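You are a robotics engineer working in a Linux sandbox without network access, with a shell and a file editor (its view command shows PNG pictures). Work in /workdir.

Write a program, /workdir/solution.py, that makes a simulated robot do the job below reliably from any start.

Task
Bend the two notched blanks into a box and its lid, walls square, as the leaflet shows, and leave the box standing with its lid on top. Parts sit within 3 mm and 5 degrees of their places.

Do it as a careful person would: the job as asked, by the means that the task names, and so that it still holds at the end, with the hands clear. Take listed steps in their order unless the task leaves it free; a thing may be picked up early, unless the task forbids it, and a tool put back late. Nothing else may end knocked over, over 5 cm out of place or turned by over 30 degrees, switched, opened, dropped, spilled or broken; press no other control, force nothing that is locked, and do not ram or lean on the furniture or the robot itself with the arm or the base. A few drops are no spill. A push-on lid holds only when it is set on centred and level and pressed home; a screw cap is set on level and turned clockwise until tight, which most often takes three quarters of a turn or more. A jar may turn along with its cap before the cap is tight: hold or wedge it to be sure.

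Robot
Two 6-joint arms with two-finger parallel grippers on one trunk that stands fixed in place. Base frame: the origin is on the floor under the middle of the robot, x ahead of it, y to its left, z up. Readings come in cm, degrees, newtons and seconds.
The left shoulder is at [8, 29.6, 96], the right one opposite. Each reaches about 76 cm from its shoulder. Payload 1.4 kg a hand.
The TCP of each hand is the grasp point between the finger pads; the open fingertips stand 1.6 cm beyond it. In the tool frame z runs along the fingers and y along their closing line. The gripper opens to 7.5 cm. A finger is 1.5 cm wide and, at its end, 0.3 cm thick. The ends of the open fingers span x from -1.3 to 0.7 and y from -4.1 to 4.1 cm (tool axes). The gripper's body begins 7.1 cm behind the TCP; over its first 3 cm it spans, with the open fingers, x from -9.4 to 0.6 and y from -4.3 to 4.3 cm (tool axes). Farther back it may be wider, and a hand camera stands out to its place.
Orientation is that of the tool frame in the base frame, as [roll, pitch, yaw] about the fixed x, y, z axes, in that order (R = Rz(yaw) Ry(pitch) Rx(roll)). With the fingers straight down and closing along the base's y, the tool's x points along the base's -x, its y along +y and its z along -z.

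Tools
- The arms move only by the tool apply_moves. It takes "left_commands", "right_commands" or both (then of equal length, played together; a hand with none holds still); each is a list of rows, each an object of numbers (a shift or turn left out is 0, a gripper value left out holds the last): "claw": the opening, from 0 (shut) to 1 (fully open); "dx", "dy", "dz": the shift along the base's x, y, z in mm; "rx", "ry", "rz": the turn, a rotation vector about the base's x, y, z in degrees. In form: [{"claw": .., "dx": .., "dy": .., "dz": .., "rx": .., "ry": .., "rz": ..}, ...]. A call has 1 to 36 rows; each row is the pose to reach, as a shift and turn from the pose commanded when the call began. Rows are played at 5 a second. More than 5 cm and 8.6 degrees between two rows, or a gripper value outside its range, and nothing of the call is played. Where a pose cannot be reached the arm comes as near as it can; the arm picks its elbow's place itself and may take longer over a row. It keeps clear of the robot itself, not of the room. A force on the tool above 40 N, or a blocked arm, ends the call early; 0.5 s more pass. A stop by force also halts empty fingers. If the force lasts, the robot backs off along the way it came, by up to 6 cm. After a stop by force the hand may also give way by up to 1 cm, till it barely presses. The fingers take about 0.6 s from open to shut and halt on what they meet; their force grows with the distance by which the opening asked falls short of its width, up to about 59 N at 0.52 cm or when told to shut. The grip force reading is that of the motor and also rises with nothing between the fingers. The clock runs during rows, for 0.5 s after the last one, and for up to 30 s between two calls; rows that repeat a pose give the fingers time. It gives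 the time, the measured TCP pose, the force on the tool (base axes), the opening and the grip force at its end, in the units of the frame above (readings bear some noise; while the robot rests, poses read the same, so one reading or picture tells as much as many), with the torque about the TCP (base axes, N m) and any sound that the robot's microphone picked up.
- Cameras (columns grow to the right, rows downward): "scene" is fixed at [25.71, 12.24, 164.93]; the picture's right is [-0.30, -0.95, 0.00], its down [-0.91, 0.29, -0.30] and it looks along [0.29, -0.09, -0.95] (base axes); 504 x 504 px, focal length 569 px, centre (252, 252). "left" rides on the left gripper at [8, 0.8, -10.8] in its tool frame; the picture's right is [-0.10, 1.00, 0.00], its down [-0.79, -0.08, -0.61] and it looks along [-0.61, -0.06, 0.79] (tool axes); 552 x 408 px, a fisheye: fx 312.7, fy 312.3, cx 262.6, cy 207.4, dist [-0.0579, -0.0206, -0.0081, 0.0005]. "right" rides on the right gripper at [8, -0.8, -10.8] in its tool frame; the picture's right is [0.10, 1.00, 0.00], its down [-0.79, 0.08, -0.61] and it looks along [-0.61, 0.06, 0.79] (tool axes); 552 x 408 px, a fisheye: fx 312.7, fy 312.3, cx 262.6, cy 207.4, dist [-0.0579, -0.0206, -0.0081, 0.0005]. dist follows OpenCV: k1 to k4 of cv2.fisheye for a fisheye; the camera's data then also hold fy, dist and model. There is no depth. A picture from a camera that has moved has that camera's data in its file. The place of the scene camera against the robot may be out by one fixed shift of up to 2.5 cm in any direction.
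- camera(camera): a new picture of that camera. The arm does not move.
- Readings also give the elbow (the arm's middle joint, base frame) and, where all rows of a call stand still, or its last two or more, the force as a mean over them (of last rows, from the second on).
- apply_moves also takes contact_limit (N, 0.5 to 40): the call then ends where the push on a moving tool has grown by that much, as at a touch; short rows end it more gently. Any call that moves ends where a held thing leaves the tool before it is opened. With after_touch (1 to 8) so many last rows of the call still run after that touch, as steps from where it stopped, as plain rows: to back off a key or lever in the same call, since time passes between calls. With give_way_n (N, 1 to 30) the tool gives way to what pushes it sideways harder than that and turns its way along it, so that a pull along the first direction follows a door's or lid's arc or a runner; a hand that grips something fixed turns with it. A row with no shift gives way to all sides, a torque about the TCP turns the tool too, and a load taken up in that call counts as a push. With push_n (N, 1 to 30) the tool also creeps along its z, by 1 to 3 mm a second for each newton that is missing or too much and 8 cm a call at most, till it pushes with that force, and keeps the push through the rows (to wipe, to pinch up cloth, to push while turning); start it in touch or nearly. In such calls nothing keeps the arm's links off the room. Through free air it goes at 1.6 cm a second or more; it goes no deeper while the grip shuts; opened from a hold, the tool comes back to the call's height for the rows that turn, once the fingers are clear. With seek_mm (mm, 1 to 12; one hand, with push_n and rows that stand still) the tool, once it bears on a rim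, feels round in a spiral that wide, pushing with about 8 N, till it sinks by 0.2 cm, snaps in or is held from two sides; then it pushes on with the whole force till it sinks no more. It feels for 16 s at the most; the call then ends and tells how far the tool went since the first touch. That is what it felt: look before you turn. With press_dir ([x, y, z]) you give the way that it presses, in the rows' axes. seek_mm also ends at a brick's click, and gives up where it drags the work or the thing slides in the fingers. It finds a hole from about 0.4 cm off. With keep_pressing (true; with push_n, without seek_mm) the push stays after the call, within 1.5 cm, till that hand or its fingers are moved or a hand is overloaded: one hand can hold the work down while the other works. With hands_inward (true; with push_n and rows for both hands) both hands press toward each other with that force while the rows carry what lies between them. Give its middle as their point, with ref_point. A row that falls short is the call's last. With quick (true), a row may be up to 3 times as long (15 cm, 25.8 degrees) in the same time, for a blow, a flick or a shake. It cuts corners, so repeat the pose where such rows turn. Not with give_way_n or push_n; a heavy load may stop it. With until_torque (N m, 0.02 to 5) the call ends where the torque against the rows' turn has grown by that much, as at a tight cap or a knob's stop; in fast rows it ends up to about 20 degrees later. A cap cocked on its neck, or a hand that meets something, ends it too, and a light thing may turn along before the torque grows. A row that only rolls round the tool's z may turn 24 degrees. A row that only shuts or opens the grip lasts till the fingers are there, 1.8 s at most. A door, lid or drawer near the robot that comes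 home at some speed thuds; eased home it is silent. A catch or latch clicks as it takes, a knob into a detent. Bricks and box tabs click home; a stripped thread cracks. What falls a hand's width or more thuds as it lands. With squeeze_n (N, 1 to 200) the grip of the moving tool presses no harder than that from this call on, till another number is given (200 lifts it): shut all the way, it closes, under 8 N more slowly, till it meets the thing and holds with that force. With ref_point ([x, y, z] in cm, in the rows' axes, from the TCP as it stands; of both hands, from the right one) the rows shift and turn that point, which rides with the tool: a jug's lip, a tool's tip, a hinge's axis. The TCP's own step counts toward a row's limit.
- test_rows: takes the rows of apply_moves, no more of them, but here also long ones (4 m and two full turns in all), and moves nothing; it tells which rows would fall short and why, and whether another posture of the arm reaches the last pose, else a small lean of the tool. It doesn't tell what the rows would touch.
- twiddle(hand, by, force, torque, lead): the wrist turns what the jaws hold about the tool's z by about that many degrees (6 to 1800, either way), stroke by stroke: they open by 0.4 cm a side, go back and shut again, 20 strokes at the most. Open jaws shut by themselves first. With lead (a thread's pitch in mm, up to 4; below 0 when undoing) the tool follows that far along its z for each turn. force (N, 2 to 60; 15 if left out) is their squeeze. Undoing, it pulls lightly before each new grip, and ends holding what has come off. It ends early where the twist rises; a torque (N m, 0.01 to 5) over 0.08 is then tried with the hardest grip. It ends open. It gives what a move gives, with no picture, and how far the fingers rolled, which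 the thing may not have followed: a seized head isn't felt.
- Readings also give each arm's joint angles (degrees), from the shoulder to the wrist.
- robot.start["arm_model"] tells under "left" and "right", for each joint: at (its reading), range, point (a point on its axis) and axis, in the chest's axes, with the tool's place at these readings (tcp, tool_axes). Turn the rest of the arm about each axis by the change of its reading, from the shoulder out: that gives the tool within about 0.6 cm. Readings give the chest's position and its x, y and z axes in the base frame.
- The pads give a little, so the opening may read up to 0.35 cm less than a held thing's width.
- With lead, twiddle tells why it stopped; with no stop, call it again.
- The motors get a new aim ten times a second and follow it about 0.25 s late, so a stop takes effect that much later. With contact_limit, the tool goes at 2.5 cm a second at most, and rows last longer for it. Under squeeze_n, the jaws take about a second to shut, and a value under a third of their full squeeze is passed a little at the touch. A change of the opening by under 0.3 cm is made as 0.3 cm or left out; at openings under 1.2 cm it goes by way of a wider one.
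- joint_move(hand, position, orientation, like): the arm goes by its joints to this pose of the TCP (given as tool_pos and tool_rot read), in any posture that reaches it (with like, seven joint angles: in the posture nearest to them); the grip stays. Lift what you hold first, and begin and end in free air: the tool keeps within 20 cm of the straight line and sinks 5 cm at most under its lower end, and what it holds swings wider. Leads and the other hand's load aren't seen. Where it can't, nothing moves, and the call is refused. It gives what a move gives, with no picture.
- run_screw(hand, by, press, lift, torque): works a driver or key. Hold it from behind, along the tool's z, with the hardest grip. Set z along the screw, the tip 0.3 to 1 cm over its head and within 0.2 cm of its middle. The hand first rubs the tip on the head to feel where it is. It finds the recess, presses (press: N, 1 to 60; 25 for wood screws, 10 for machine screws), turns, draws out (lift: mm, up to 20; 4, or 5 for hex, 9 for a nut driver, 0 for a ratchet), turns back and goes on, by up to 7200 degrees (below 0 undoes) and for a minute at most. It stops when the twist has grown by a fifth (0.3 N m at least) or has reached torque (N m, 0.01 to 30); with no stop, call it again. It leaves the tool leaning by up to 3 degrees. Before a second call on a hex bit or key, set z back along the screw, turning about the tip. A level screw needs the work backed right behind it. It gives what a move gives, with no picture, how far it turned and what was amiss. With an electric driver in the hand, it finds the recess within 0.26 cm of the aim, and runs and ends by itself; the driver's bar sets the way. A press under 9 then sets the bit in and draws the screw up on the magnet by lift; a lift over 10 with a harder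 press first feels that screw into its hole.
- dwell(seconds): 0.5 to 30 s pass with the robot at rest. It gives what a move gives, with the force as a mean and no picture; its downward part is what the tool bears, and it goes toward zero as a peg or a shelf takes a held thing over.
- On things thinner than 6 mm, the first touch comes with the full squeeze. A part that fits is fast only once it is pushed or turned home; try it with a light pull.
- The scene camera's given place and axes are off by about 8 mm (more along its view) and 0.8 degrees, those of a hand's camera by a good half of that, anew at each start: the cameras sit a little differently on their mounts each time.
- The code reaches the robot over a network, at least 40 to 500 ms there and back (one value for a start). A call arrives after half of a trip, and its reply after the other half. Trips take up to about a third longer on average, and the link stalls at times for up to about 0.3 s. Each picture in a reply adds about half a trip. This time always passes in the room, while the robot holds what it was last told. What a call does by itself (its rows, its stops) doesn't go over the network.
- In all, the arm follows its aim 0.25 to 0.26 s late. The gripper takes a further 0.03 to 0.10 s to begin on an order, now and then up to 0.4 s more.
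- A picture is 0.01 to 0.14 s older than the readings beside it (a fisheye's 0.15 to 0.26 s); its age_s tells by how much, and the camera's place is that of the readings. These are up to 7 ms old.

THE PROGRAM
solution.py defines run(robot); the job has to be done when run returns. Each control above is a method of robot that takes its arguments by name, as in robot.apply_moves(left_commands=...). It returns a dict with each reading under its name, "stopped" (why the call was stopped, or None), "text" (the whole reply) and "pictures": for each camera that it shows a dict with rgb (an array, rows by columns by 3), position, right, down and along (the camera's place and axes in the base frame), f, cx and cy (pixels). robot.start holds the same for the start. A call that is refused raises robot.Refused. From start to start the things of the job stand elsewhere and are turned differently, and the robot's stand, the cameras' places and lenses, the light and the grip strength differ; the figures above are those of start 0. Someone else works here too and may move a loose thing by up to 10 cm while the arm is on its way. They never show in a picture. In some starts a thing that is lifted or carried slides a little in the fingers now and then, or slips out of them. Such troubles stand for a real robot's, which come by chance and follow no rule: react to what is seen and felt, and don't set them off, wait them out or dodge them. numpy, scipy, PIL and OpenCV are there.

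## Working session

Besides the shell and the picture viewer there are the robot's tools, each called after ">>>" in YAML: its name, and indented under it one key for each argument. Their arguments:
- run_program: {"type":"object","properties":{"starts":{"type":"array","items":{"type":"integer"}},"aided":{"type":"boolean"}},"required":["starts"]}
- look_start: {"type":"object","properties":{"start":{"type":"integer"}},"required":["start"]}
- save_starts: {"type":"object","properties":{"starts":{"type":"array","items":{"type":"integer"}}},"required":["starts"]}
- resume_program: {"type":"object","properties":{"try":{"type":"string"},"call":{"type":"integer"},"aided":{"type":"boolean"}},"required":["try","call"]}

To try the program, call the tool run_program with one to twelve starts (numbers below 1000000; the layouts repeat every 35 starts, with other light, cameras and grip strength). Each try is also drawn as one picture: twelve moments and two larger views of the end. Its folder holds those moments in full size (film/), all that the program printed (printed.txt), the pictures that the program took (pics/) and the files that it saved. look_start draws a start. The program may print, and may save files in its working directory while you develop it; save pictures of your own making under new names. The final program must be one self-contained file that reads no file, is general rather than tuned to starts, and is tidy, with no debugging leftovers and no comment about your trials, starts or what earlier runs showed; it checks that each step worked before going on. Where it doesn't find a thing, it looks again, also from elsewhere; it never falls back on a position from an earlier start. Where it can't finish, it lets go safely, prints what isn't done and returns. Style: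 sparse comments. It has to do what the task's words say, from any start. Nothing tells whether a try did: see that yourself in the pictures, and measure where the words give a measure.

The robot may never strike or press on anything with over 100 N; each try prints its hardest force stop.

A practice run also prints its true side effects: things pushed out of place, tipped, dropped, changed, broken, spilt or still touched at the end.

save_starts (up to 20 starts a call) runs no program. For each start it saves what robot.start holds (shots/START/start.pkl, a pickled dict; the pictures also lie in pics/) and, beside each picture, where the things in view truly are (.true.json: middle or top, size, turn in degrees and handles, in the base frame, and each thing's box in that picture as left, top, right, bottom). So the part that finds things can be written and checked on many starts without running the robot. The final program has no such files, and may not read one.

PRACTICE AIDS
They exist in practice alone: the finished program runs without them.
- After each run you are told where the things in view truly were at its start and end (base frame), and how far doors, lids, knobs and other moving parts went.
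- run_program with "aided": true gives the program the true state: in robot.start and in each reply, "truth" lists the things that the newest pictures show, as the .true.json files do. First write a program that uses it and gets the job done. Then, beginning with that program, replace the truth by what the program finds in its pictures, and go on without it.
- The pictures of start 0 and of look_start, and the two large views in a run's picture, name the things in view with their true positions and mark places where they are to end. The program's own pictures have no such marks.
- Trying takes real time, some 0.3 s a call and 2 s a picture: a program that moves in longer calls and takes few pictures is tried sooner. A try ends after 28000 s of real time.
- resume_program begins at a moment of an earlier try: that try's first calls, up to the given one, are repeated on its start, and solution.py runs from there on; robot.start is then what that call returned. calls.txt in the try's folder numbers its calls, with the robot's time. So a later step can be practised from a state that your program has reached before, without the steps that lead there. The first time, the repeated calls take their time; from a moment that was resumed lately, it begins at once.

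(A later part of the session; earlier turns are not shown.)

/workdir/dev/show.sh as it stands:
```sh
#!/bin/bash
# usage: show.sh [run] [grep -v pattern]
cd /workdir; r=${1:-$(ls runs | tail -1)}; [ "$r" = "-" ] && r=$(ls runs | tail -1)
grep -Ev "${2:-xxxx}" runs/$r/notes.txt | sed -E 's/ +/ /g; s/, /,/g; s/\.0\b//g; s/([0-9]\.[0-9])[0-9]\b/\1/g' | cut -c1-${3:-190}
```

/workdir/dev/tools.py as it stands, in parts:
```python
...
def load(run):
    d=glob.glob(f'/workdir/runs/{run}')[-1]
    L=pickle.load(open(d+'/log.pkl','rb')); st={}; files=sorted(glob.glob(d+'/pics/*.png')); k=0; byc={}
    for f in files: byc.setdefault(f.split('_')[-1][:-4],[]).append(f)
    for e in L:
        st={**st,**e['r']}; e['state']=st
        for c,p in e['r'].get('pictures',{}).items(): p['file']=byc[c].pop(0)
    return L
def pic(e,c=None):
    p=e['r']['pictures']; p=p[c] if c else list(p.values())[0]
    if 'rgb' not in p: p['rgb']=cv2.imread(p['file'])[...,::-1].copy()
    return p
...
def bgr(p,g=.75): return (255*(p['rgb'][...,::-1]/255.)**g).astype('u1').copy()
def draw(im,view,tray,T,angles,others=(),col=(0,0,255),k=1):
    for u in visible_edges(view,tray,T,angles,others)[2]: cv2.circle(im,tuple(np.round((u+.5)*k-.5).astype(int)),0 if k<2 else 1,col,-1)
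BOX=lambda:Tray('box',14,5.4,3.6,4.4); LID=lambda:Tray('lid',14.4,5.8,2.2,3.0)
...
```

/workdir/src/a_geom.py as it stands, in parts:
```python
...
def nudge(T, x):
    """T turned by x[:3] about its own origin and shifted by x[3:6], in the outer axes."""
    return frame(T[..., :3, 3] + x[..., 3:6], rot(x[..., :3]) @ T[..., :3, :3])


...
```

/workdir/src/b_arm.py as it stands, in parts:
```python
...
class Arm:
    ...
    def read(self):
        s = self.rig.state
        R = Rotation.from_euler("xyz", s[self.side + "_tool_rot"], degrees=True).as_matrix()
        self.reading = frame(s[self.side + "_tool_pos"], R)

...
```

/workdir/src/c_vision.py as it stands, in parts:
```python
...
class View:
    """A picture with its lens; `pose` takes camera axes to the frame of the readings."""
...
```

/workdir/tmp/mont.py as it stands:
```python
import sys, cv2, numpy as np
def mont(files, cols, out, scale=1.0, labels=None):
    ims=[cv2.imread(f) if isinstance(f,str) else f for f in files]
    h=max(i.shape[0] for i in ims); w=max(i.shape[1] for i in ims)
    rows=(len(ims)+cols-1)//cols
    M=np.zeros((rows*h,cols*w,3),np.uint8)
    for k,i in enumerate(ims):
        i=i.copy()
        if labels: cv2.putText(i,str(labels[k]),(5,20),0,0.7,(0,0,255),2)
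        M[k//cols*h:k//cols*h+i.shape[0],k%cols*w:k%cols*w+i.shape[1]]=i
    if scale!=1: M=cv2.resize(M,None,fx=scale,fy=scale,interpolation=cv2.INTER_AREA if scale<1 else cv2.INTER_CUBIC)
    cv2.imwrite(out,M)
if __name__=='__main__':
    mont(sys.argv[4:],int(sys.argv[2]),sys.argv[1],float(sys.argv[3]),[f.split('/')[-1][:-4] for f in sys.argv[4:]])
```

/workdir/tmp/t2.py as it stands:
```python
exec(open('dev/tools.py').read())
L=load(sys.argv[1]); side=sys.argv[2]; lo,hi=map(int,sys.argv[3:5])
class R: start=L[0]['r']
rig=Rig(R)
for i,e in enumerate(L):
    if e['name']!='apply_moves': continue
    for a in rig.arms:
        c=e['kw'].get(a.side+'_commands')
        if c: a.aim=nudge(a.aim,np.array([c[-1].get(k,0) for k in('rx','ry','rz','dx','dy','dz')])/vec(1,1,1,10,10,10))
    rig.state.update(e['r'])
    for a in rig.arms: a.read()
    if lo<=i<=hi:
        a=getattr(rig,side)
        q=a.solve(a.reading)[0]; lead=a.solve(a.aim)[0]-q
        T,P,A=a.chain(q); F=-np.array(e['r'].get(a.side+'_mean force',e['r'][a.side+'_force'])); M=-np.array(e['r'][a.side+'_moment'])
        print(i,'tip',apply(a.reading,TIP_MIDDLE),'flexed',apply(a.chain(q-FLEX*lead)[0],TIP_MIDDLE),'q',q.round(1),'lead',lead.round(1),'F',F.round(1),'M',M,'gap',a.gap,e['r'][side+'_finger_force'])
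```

```bash
cd /workdir; dev/show.sh - "see . ... (1\.00|0\.9)" | tail -n +4
```

```text
[12] box [48.1 14.3 80.8] -32.2
[12] plan box [2.9 3.2 6.9] 1 [-0.1,-23.3,49.5,0.5,3.5,0] N 15/15 3 [19,-3.7,16.7,0.5,3.3,0] N 14/16
[17] see l box 0.8 180 chi 3 [0.1,-0.2,0,0.3,-0.2,-0] [0,0,0,0] [0.1,0.1,0.1,0.1]
[18] ready [0 0 0 0] [47.8 14.6 80.4] -32 180 [47.8 14.6 78.2]
[28] l goal 14.0 at 10.3 r 3.3 N 13.3 14.3 T 0.2 | [-0. 11. -0. 13.]
[28] r goal 14.0 at 15.4 r 3.8 N 9.3 12.1 T 2.2 | [0 10.7 0 13.5] [47.8 14.6 80.4] -32 180 [47.8 14.6 78.2]
[30] see l box 0.8 250 chi 15 [0,-0.5,-0.2,0,-0.1,-0] [0,27,0,61] [0.1,0.7,0.1,0.6]
[31] see r box 0.6 125 chi 2 [0.2,0.2,0.7,0,0.2,-0.1] [0,27,0,61] [0.1,0.7,0.1,0.5]
[31] l goal 24.3 at 24.3 r 3.2 N 12.9 14.4 T 1.0 | [-0. 27. -0. 61.]
[31] r goal 24.3 at 24.1 r 3.5 N 9.3 11.7 T 1.6 | [0 25.4 0 22.7] [47.8 14.6 80.4] -32 180 [47.8 14.6 78.2]
[33] see l box 0.7 227 chi 1 [0.4,-0.2,-0.1,-0,-0,-0] [0,41,0,36] [0.1,0.6,0.1,0.6]
[34] see r box 0.8 139 chi 1 [0.4,0.1,0.1,-0.1,0.1,-0.1] [0,41,0,35] [0.1,0.6,0.1,0.6]
[34] l goal 38.1 at 38.0 r 3.3 N 13.4 14.4 T 1.7 | [-0. 41. -0. 35.]
[34] r goal 38.1 at 35.7 r 3.8 N 10.8 10.4 T 1.2 | [0 38.2 0 35.9] [47.8 14.6 80.4] -32 180 [47.8 14.6 78.2]
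[37] l goal 49.7 at 48.6 r 3.0 N 13.4 14.9 T 1.4 | [-0. 51. -0. 54.]
[37] r goal 49.7 at 43.5 r 3.5 N 13.3 13.4 T -0.2 | [0 48.6 0 46.4] [47.8 14.6 80.4] -32 180 [47.8 14.6 78.2]
[40] l goal 57.5 at 55.3 r 3.0 N 13.9 15.5 T 0.9 | [-0. 57. -0. 52.]
[40] r goal 57.5 at 60.1 r 3.4 N 15.3 14.0 T 1.7 | [0 55.7 0 58.5] [47.8 14.6 80.4] -32 180 [47.8 14.6 78.2]
[43] see r box 0.8 116 chi 4 [0.5,0.1,-0.3,-0.3,-0.3,-0] [0,67,0,50] [0.1,0.5,0.1,0.5]
[43] l goal 69.3 at 66.1 r 3.1 N 13.9 13.4 T 0.6 | [-0. 67. -0. 50.]
[43] r goal 69.3 at 77.7 r 2.7 N 12.0 14.0 T 3.0 | [0 66.7 0 68.3] [47.8 14.6 80.4] -32 180 [47.8 14.6 78.2]
[48] see r box 0.8 155 chi 1 [0.1,0.1,0,0,-0.2,0] [0,67,0,71] [0.1,0.5,0.1,3]
[48] bent [0 66.8 0 68.4] [47.8 14.6 80.4] -32 180 [47.8 14.6 78.2] [-0.0 67.2 -0.0 70.5] [0.0 0.4 0.0 3.0] [0.1 0.4 0.1 0.4]
[48] grip box left 0.0 0.0 -5 0
[51] see l box 0.8 278 chi 2 [0.1,-0,0,-0,-0,-0] [0,67,0,75] [0.1,0.4,0.1,0.5]
[57] squeezed 5.3 54.5 [ 0.2 -0.2 2.9] [0 90.3 0 91.4] [47.8 14.6 80.4] -32 180 [47.8 14.6 78.2]
[60] see l box 0.8 159 chi 0 [0,-0,-0.1,0,-0.1,0] [0,88,0,88] [0.1,6,0.1,6]
[60] after [0 90.3 0 91.4] [47.8 14.6 80.4] -32 180 [47.8 14.6 78.2] [-0.1 88. -0.0 88. ] [0.0 6. 0.0 6. ]
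[60] plan box [1.5 1.8 8.7] 2 [-25.9,-3.8,83.8,0.3,3.2,0] N 6/6 0 [45.8,-36.7,20.8,0.6,3.1,0] N 7/6
[65] see l box 0.8 215 chi 2 [0.1,0.1,-0.1,-0.2,0,-0.1] [0,85,0,90] [0.1,5.4,0.1,0.6]
[66] see r box 0.8 109 chi 3 [-0.1,-0.4,-0.1,0,0.2,-0.1] [0,85,0,90] [0.1,5.4,0.1,0.5]
[66] ready [0 90.3 0 91.4] [47.8 14.6 80.4] -32 180 [47.8 14.6 78.2]
[73] see l box 0.7 142 chi 2 [0,0.2,-0,0,-0.1,-0.2] [2,85,0,90] [2,4.9,4.6,0.5]
[74] see r box 0.8 123 chi 7 [0.1,0,0.1,-0.5,-0.1,0.2] [5,84,0,89] [0.4,4.8,4.6,0.5]
[74] l goal 13.8 at 10.0 r 2.8 N 5.8 5.4 T 1.5 | [ 5. 84. 0. 89.]
[74] r goal 13.8 at 6.0 r 3.0 N 4.5 7.5 T 1.3 | [5.2 90.2 18.1 91.3] [47.9 14.6 80.4] -32 180 [47.8 14.6 78.2]
[76] see l box 0.8 171 chi 1 [-0.2,0.2,-0,0.1,-0.1,-0.1] [5,82,24,90] [2,4.6,1.6,0.4]
[77] l goal 20.0 at 19.7 r 2.9 N 5.4 5.8 T 1.7 | [ 5. 82. 24. 90.]
[77] r goal 20.0 at 6.0 r 2.9 N 0.5 5.4 T -1.1 | [5.4 90.2 29.2 91.3] [47.9 14.5 80.4] -32 180 [47.8 14.6 78.2]
[79] see l box 0.8 174 chi 0 [-0.2,-0,-0,0,-0,0] [6,80,23,90] [1.9,3.8,1.7,0.4]
[80] l goal 20.0 at 20.3 r 2.9 N 5.9 5.5 T -1.4 | [ 5. 80. 24. 90.]
[80] r goal 20.0 at 4.2 r 2.5 N 0.8 2.3 T 0.0 | [5.5 90.1 29.6 91.3] [47.9 14.5 80.4] -32 180 [47.8 14.6 78.2]
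[82] see l box 0.8 169 chi 0 [-0.2,-0.1,-0,-0,-0,0] [6,79,24,90] [1.9,3.4,1.7,0.3]
[83] l goal 20.3 at 20.8 r 2.8 N 5.3 7.0 T -0.9 | [ 5. 79. 24. 90.]
[83] r goal 18.2 at 3.9 r 2.6 N 3.0 2.8 T 0.8 | [5.6 90.1 29.9 91.3] [47.9 14.5 80.4] -32 180 [47.8 14.6 78.2]
[85] see l box 0.8 179 chi 1 [-0.1,-0,0.1,0,0,0.1] [6,78,27,90] [1.9,2.6,1.7,0.3]
[86] l goal 20.8 at 24.2 r 2.8 N 4.8 5.4 T 2.1 | [ 5. 78. 28. 90.]
[86] r goal 17.9 at 4.4 r 2.7 N 4.3 5.5 T 0.2 | [5.7 90.1 32 91.2] [47.9 14.5 80.4] -32 180 [47.8 14.6 78.2]
[88] see l box 0.8 178 chi 1 [-0.2,-0.3,-0.1,0,-0.1,-0] [7,77,27,90] [1.9,2.2,1.7,0.3]
[89] l goal 24.2 at 23.9 r 2.8 N 4.5 4.7 T 1.4 | [ 6. 77. 28. 90.]
[89] r goal 18.4 at 5.2 r 2.6 N 6.1 5.3 T 0.7 | [6.2 90.1 33.3 91.2] [47.9 14.5 80.4] -32 180 [47.8 14.6 78.2]
[91] see l box 0.7 154 chi 0 [-0,-0.1,0.1,0,0,-0] [11,76,27,90] [1.9,1.8,1.8,0.3]
[92] l goal 23.9 at 23.3 r 2.8 N 5.1 5.3 T -0.7 | [10. 76. 27. 90.]
[92] r goal 19.2 at 10.1 r 2.6 N 7.5 6.6 T -0.5 | [11 90.1 33.5 91.2] [47.9 14.5 80.4] -32 180 [47.8 14.6 78.2]
[94] see l box 0.8 153 chi 1 [0.2,0.5,-0.2,-0.1,-0,-0.1] [37,76,28,90] [10,1.5,1.6,0.2]
[95] l goal 24.1 at 24.3 r 2.8 N 5.8 6.5 T -0.9 | [36. 76. 28. 90.]
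[95] r goal 24.1 at 36.8 r 3.0 N 6.4 5.9 T 1.2 | [37.5 90.1 33.6 91.2] [47.9 14.5 80.4] -32 180 [47.8 14.6 78.2]
[97] see l box 0.8 153 chi 5 [-0,0.3,-0,-0.1,-0,-0] [28,76,44,90] [0.8,1.3,0.9,0.2]
[98] l goal 38.3 at 38.5 r 2.8 N 7.5 6.2 T 1.2 | [28. 76. 44. 90.]
[98] r goal 38.3 at 50.3 r 3.4 N 5.9 4.2 T 2.0 | [50.8 90.1 46.4 91.2] [47.9 14.5 80.4] -32 180 [47.8 14.6 78.2]
[101] see r box 0.8 103 chi 0 [-0.3,0.2,-0,-0,0.1,-0] [26,76,62,90] [0.8,1.3,0.8,0.2]
[101] l goal 52.5 at 54.8 r 2.7 N 7.1 5.3 T 1.3 | [26. 76. 62. 90.]
[101] r goal 52.5 at 59.3 r 3.6 N 5.0 4.0 T 0.7 | [60.4 90 64.6 91.2] [47.9 14.5 80.4] -32 180 [47.8 14.6 78.2]
[103] see l box 0.8 147 chi 0 [-0.1,-0,0.1,0,-0,-0] [67,76,80,90] [10,1.3,0.6,0.2]
[104] l goal 68.8 at 74.6 r 3.0 N 5.6 3.5 T 0.4 | [31. 76. 80. 90.]
[104] r goal 68.8 at 67.6 r 3.6 N 5.2 3.2 T 0.2 | [68 90 82.5 91.2] [47.9 14.5 80.4] -32 180 [47.8 14.6 78.2]
[106] see l box 0.8 134 chi 0 [0,0,0,0,-0,-0] [80,76,88,90] [10,1.3,0.6,0.2]
[107] l goal 81.6 at 83.2 r 3.0 N 5.9 4.4 T 1.1 | [81. 76. 88. 90.]
[107] r goal 81.6 at 79.4 r 3.6 N 5.2 4.3 T -0.0 | [80 90 90.1 91.2] [47.9 14.5 80.4] -32 180 [47.8 14.6 78.2]
[109] see l box 0.8 144 chi 1 [-0.3,0.1,-0.1,-0.1,-0,-0] [90,76,88,90] [10,1.3,0.6,0.2]
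[110] l goal 93.4 at 84.0 r 3.2 N 9.8 8.1 T 1.2 | [90. 76. 88. 90.]
[110] r goal 93.4 at 90.2 r 3.5 N 5.8 2.3 T 1.1 | [90.1 90 90.5 91.2] [47.8 14.6 80.5] -32 180 [47.9 14.6 78.2]
[112] see l box 0.8 144 chi 1 [-0,0.1,-0.1,-0.1,0,-0] [90,76,88,90] [10,1.3,0.6,0.2]
[113] l goal 94.0 at 84.1 r 3.2 N 14.3 14.4 T 0.9 | [90. 76. 88. 90.]
[113] r goal 94.0 at 90.8 r 3.5 N 6.1 5.1 T 0.0 | [91 90 90.6 91.2] [47.8 14.6 80.5] -32 180 [47.9 14.6 78.2]
[115] see l box 0.8 137 chi 1 [0.2,0.3,-0.1,-0.1,-0,-0.1] [90,76,88,90] [10,1.3,0.6,0.2]
[116] l goal 94.0 at 84.2 r 3.2 N 18.2 19.0 T 0.9 | [90. 76. 88. 90.]
[116] r goal 94.0 at 90.8 r 3.5 N 6.6 8.3 T -1.1 | [91 90 90.7 91.2] [47.8 14.6 80.5] -32 180 [47.9 14.6 78.2]
[117] home 9.6 [14.5,8.3] [91 90 90.7 91.2] [47.8 14.6 80.5] -32 179 [47.9 14.6 78.2]
[121] see l box 0.7 122 chi 0 [-0.1,-0.1,-0.2,0.1,0,0] [90,76,87,90] [10,1.3,0.6,0.1]
[122] bent [90.9 90 90.6 91.2] [47.8 14.6 80.5] -32 180 [47.9 14.6 78.2] [89.9 75.6 90. 90.2] [ 0.7 1.3 10. 0.1] [0.1 0.4 0.1 0.4]
[122] lid [46.5 -8.8 79.0] 33.0
[122] plan lid [7. 6.3 7.2] 1 [-11,14.7,-11.1,0.5,2,0] N 24/27 3 [17.8,-28.1,-26.7,0.4,2.1,0] N 25/27
[128] ready [0 0 0 0] [45.9 -8.8 79] 33 180 [45.9 -8.8 77.5]
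[139] l goal 14.0 at 5.7 r 2.1 N 19.7 23.6 T -3.4 | [-0. 8. -0. 0.]
[139] r goal 14.0 at 4.5 r 1.9 N 20.1 22.2 T -3.4 | [0 8.8 0 0.2] [45.9 -8.8 79] 33 180 [45.9 -8.8 77.5]
[142] l goal 18.5 at 15.2 r 2.0 N 20.7 24.3 T -0.1 | [-0. 17. -0. 6.]
[142] r goal 18.5 at 9.3 r 1.9 N 22.8 26.2 T -4.7 | [0 17.5 0 6.2] [45.9 -8.8 79] 33 180 [45.9 -8.8 77.5]
[145] see r lid 0.8 203 chi 2 [0.5,0.6,-0,0,0,-0.1] [0,25,0,25] [0.1,0.8,0.1,0.7]
[145] l goal 23.3 at 22.5 r 2.0 N 20.6 24.6 T 0.9 | [-0. 25. -0. 25.]
[145] r goal 23.3 at 25.4 r 1.9 N 21.8 25.5 T 0.9 | [0 25.2 0 25.7] [45.9 -8.8 79] 33 180 [45.9 -8.8 77.5]
[148] see r lid 0.8 199 chi 3 [0.7,0,-0.2,-0,0.1,-0.2] [0,34,0,30] [0.1,0.7,0.1,0.7]
[148] l goal 36.5 at 31.8 r 2.0 N 22.8 25.3 T -0.1 | [-0. 34. -0. 30.]
[148] r goal 36.5 at 30.4 r 1.9 N 23.3 24.7 T -1.2 | [0 34 0 36] [45.9 -8.8 79] 33 180 [45.9 -8.8 77.5]
[151] see r lid 0.8 177 chi 5 [-0.6,-0.4,0.1,-0.2,-0.1,0] [0,30,0,27] [0.1,0.7,0.1,0.8]
[151] l goal 44.4 at 41.5 r 1.7 N 26.4 24.3 T 0.3 | [-0. 30. -0. 27.]
[151] r goal 44.4 at 49.4 r 1.6 N 24.4 26.5 T 4.3 | [0 40.7 0 49.5] [45.9 -8.8 79] 33 180 [45.9 -8.8 77.5]
[154] l goal 55.5 at 50.7 r 1.7 N 26.1 26.1 T -0.6 | [-0. 52. -0. 53.]
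[154] r goal 55.5 at 52.7 r 1.6 N 24.4 27.5 T 0.3 | [0 53.1 0 54.2] [45.9 -8.8 79] 33 180 [45.9 -8.8 77.5]
[157] see r lid 0.8 139 chi 1 [-0.5,-0.2,0.4,-0,-0,-0.1] [0,57,0,64] [0.1,6,0.1,1.2]
[157] l goal 64.7 at 55.1 r 1.7 N 28.7 26.8 T -3.1 | [-0. 57. -0. 64.]
[157] r goal 64.7 at 64.3 r 1.6 N 25.8 27.4 T 2.9 | [0 60.9 0 63.9] [45.9 -8.8 79] 33 180 [45.9 -8.8 77.5]
[159] see l lid 0.7 102 chi 4 [0.9,0.2,-1,0.1,0.1,-0] [0,90,0,88] [0.1,1.6,0.1,10]
[160] see r lid 0.6 117 chi 22 [-0.9,-1.4,-2.4,0.4,-0.2,0.2] [0,90,0,105] [0.1,10,0.1,0.8]
[160] l goal 69.1 at 88.5 r 1.7 N 23.3 21.4 T 5.3 | [-0. 90. -0. 88.]
[160] r goal 69.1 at 84.2 r 2.3 N 19.4 18.1 T 2.0 | [0 73.6 0 74.9] [45.9 -8.7 79.9] 31 163 [45.9 -8.8 77.5]
[165] bent [-0.0 69.6 -0.0 74.2] [0.1 3.5 0.1 0.8] [0.2 0.4 0.2 0.4]
[165] grip lid right 0.1 0.0 -5 0
[168] see r lid 0.8 238 chi 3 [-0.1,0.5,-0.1,-0.1,0.1,0.1] [0,72,0,74] [0.1,0.7,0.1,0.5]
[172] squeezed 5.8 55.2 [-0.9 0.0 0.3] [0 88 0 91.1] [45.9 -8.9 79.1] 31 179 [45.9 -8.8 77.5]
[175] see r lid 0.8 137 chi 0 [-0,0.1,-0.2,0.1,-0.1,-0] [0,88,0,88] [0.1,6,0.1,6]
[175] after [0 88 0 91.1] [45.9 -8.9 79] 31 180 [45.9 -8.8 77.5] [-0.0 88. -0.0 88. ] [0.1 6. 0.0 6. ]
[175] plan lid [ 2.6 2.4 12.8] 0 [-45.3,-11.5,-31.7,0.3,1.9,-1.1] N 12/11 2 [23.5,-49,-69,-0.1,2,-1.1] N 11/11
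[181] see r lid 0.8 117 chi 10 [-0.2,0,-0,-0.4,0.2,-0.3] [0,86,0,88] [0.1,0.8,0.1,0.8]
[185] see r lid 0.8 106 chi 3 [0,-0.1,-0.1,0,0.1,-0] [0,86,0,88] [0.1,0.6,0.1,0.6]
[185] ready [0 88 0 91.1] [45.9 -8.9 79] 31 180 [45.9 -8.8 77.5]
[197] l goal 13.9 at -2.1 r 1.1 N 8.8 11.9 T -1.3 | [-1. 87. 1. 88.]
[197] r goal 13.9 at 1.9 r 1.9 N 7.7 8.5 T -1.9 | [0.2 88 4.9 91.1] [45.9 -8.8 79] 31 180 [45.9 -8.8 77.5]
[199] see l lid 0.8 123 chi 0 [-0,-0.2,0.2,0,-0,0] [0,87,0,88] [0.8,0.5,10,0.6]
[200] l goal 11.9 at -0.2 r 1.1 N 10.6 11.5 T -1.8 | [-0. 87. -1. 88.]
[200] r goal 11.9 at 0.3 r 1.9 N 10.1 10.1 T -2.5 | [0.3 88 5.2 91.1] [46 -8.8 79] 31 180 [45.9 -8.8 77.5]
[203] l goal 13.7 at -0.3 r 1.1 N 11.0 13.9 T -1.7 | [-1. 87. 4. 88.]
[203] r goal 13.7 at 4.9 r 1.9 N 15.1 11.0 T -1.2 | [0.4 88 9.8 91.1] [46 -8.8 79] 31 180 [45.9 -8.8 77.5]
[205] see l lid 0.4 69 chi 2 [-0.6,-0.1,0,0.1,-0,0.1] [8,87,24,88] [1.3,0.4,10,0.6]
[206] see r lid 0.5 41 chi 3 [0.1,-0,-0.2,0.2,-0.1,0.2] [0,87,15,88] [5.6,0.4,6,0.6]
[210] see l lid 0.7 115 chi 14 [-0.2,0.7,2.4,1.3,0.6,0.3] [3,87,5,88] [0.8,0.4,10,0.6]
[211] see r lid 0.7 96 chi 14 [-0.2,0.2,-2.1,0,0.2,0] [3,87,8,87] [0.8,0.4,2.6,0.6]
[211] bent [0.6 88 27.3 91.1] [47.3 -8 79.3] 31 177 [45.9 -8.8 77.5] [ 2.9 86.9 8.2 87.4] [0.7 0.3 2.6 0.5] [0.2 0.4 0.2 0.4]
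```

```bash
cd /workdir; dev/show.sh 017_start14 | sed -n '/175\] plan/,$p' | grep -v goal | cut -c1-140; python3 tmp/t2.py 017_start14 left 186 209 | cut -c1-200 | sed 's/flexed.*lead/lead/; s/ M .*//; s/  */ /g';  python3 tmp/t2.py 017_start14 right 186 209 | sed 's/flexed.*lead/lead/; s/ M .*//; s/  */ /g'
```

```text
[175] plan lid [ 2.6 2.4 12.8] 0 [-45.3,-11.5,-31.7,0.3,1.9,-1.1] N 12/11 2 [23.5,-49,-69,-0.1,2,-1.1] N 11/11
[180] see l lid 0.9 129 chi 2 [-0,-0.5,0.3,0.1,-0,0] [0,86,0,88] [0.1,0.9,0.1,6]
[181] see r lid 0.8 117 chi 10 [-0.2,0,-0,-0.4,0.2,-0.3] [0,86,0,88] [0.1,0.8,0.1,0.8]
[184] see l lid 0.9 132 chi 12 [-0,-0.1,0.1,-0.1,-0.2,-0] [0,86,0,88] [0.1,0.7,0.1,0.8]
[185] see r lid 0.8 106 chi 3 [0,-0.1,-0.1,0,0.1,-0] [0,86,0,88] [0.1,0.6,0.1,0.6]
[185] ready [0 88 0 91.1] [45.9 -8.9 79] 31 180 [45.9 -8.8 77.5]
[196] see l lid 0.9 133 chi 1 [0,-0.3,0,0.1,-0.2,0] [-1,86,4,88] [0.8,0.6,10,0.6]
[197] see r lid 0.9 83 chi 2 [0.2,-0.6,-0.2,0.1,0.1,-0.1] [-1,87,1,88] [0.8,0.5,4.1,0.6]
[199] see l lid 0.8 123 chi 0 [-0,-0.2,0.2,0,-0,0] [0,87,0,88] [0.8,0.5,10,0.6]
[200] see r lid 1.0 85 chi 1 [-0.1,-0.4,-0.1,0,-0,0] [0,87,-1,88] [0.8,0.4,5,0.6]
[202] see l lid 0.9 128 chi 0 [0,-0.1,-0.1,0,-0,-0] [0,87,3,88] [0.8,0.4,10,0.6]
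[203] see r lid 1.0 79 chi 0 [0.2,-0,-0.1,0,-0.1,0] [-1,87,4,88] [0.8,0.4,5.4,0.6]
[205] see l lid 0.4 69 chi 2 [-0.6,-0.1,0,0.1,-0,0.1] [8,87,24,88] [1.3,0.4,10,0.6]
[206] see r lid 0.5 41 chi 3 [0.1,-0,-0.2,0.2,-0.1,0.2] [0,87,15,88] [5.6,0.4,6,0.6]
[210] see l lid 0.7 115 chi 14 [-0.2,0.7,2.4,1.3,0.6,0.3] [3,87,5,88] [0.8,0.4,10,0.6]
[211] see r lid 0.7 96 chi 14 [-0.2,0.2,-2.1,0,0.2,0] [3,87,8,87] [0.8,0.4,2.6,0.6]
[211] bent [0.6 88 27.3 91.1] [47.3 -8 79.3] 31 177 [45.9 -8.8 77.5] [ 2.9 86.9 8.2 87.4] [0.7 0.3 2.6 0.5] [0.2 0.4 0.2 0.4]
186 tip [54.51 -5.37 79.57] lead [ 0.3 -0.1 0.4 -0.7 0.6 0.4] F [ 2.2 -1.6 -1. ]
187 tip [54.44 -5.59 79.54] lead [ 0.2 -0.1 0.4 -0.7 0.8 0.6] F [-0.7 -0.1 -0.4]
188 tip [54.43 -5.5 79.35] lead [ 0.2 -0.1 -0.3 0.1 0.6 0.4] F [-0.9 0.1 0.2]
189 tip [54.73 -5.71 79.78] lead [ 0. -0.1 0.2 0.2 0.2 0.3] F [ 1.8 -1.4 -0.2]
190 tip [54.74 -5.72 79.78] lead [ 0. -0.2 0.2 0.1 0.2 0.3] F [ 1.4 -1.4 -0.1]
191 tip [54.74 -5.73 79.78] lead [ 0. -0.2 0.3 0.1 0.2 0.2] F [ 1.4 -1.1 0. ]
192 tip [54.74 -5.73 79.79] lead [ 0. -0.2 0.3 0.1 0.2 0.2] F [ 1.2 -0.5 -0.4]
193 tip [54.54 -5.5 79.25] lead [-0.1 0.1 0.2 -0.4 -0.3 -0. ] F [ 1.4 -0.5 -0.9]
194 tip [54.22 -5.35 78.68] lead [-0.1 0.8 1.1 6.1 1.4 -1.3] F [ 1.7 -1.6 -12.5]
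195 tip [53.99 -5.92 78.54] lead [ 0. 0.9 1. 7.3 1.5 -1.3] F [ -0.6 -1. -11.9]
198 tip [54.04 -5.94 78.58] lead [ 0.2 0.8 1. 6.5 2.2 -1.7] F [ -1.1 -1.8 -11.6]
201 tip [53.97 -5.92 78.48] lead [ 0.2 0.9 1.2 7.8 1.7 -1.4] F [ -0.8 -2.1 -13.9]
204 tip [53.95 -5.96 78.45] lead [ 0.2 1.1 0.9 8.6 1.7 -1.7] F [ -1.8 -1.6 -14.4]
207 tip [54.74 -5.81 79.13] lead [ 0. -0.4 0.4 0.4 0.2 -0.2] F [-2.2 1. 0.1]
208 tip [54.64 -5.72 79.73] lead [ 0. -0.3 0. 0.6 0.2 -0.2] F [-2.4 1.6 0.8]
209 tip [54.54 -5.76 81.48] lead [-0.1 -0.3 0. 0.3 0.2 -0.1] F [ 0.2 -0. 1.4]
186 tip [ 38.46 -14.48 80.35] lead [-0. 0.3 -0.1 -0.5 -0.4 0.1] F [-0.3 0.4 -0.8]
187 tip [ 38.45 -14.48 80.35] lead [-0. 0.3 -0.1 -0.5 -0.4 0.1] F [-0.1 0.2 -1. ]
188 tip [ 38.45 -14.48 80.34] lead [-0. 0.3 -0.1 -0.4 -0.4 0.1] F [ 0.2 0.6 -0.7]
189 tip [ 38.44 -14.47 80.34] lead [-0. 0.3 -0.1 -0.4 -0.4 0. ] F [ 0.4 0.2 -0.6]
190 tip [ 38.4 -14.46 79.52] lead [ 0. 0.5 0.1 -1. -0.2 0.2] F [-0.2 0.6 -1.2]
191 tip [ 38.49 -14.48 79.36] lead [ 0.1 0.4 -0.1 -0.7 -0.4 0.4] F [ 0.8 0.4 -1.4]
192 tip [ 38.48 -14.34 79.43] lead [-0.1 0.5 -0.1 -0.6 -0.6 0.4] F [-0.7 0.5 -0.6]
193 tip [ 38.41 -14.45 79.06] lead [ 0.1 0.1 -0.3 0.3 -0.1 -0.1] F [ 0.4 -0. -1.4]
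194 tip [ 38.22 -14.52 78.78] lead [-0. 0.5 -0.2 4. 3.9 -1.5] F [-0.4 -0.1 -6.9]
195 tip [ 38.43 -14.35 78.62] lead [-0.1 0.5 0. 2.5 4.7 -1.3] F [ 1.4 2. -8.5]
198 tip [ 38.43 -14.34 78.57] lead [ 0.1 0.8 0.1 1.8 4.5 -0.8] F [ 2.2 1.3 -10.2]
201 tip [ 38.51 -14.4 78.39] lead [ 0.3 0.5 0.2 2.8 6. -1.3] F [ 2. 0.7 -10.9]
204 tip [ 38.37 -14.84 77.5 ] lead [ 0. 0.5 0.2 3.4 6.2 -1.8] F [ 0.9 -1.5 -10. ]
207 tip [ 38.56 -14.54 78.62] lead [-0.1 0.1 -0.1 -0.4 -0.8 0.2] F [-0.7 -0.3 1.3]
208 tip [ 38.56 -14.52 79.42] lead [ 0. -0.1 -0.1 0.3 -0.3 0.1] F [-0.1 -0.4 1.5]
209 tip [ 38.54 -14.57 81.17] lead [ 0.1 -0.1 -0.2 0.3 -0.3 0.1] F [ 0. -0.6 1.7]
```

```bash
cd /workdir; cat >> dev/tools.py <<'F'
def sheet(run,idx,cols=3,k=1,crop=None,scale=1,out='/workdir/tmp/m.png'):
    L=load(run) if isinstance(run,str) else run; ims=[]
    for i in idx:
        p=pic(L[i]); v=View(p); im=cv2.resize(bgr(p),None,fx=k,fy=k,interpolation=cv2.INTER_CUBIC)
        for K in L[i].get('keep',[]):
            v.pose=K['cam']; v.hidden=cv2.imdecode(K['hidden'],0); t=BOX() if K['name']=='box' else LID()
            draw(im,v,t,nudge(K['T'],K['x']),K['angles']+K['x'][6:],K['others'],k=k)
        if crop: im=im[crop[0]*k:crop[1]*k,crop[2]*k:crop[3]*k]
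        ims.append(im)
    mont(ims,cols,out,scale,[str(i) for i in idx])
F
python3 -c "
exec(open('dev/tools.py').read())
sheet('017_start14',[184,185,196,197,205,206,73,91,109],3,crop=(0,330,30,530))"
```

```text
(no output)
```

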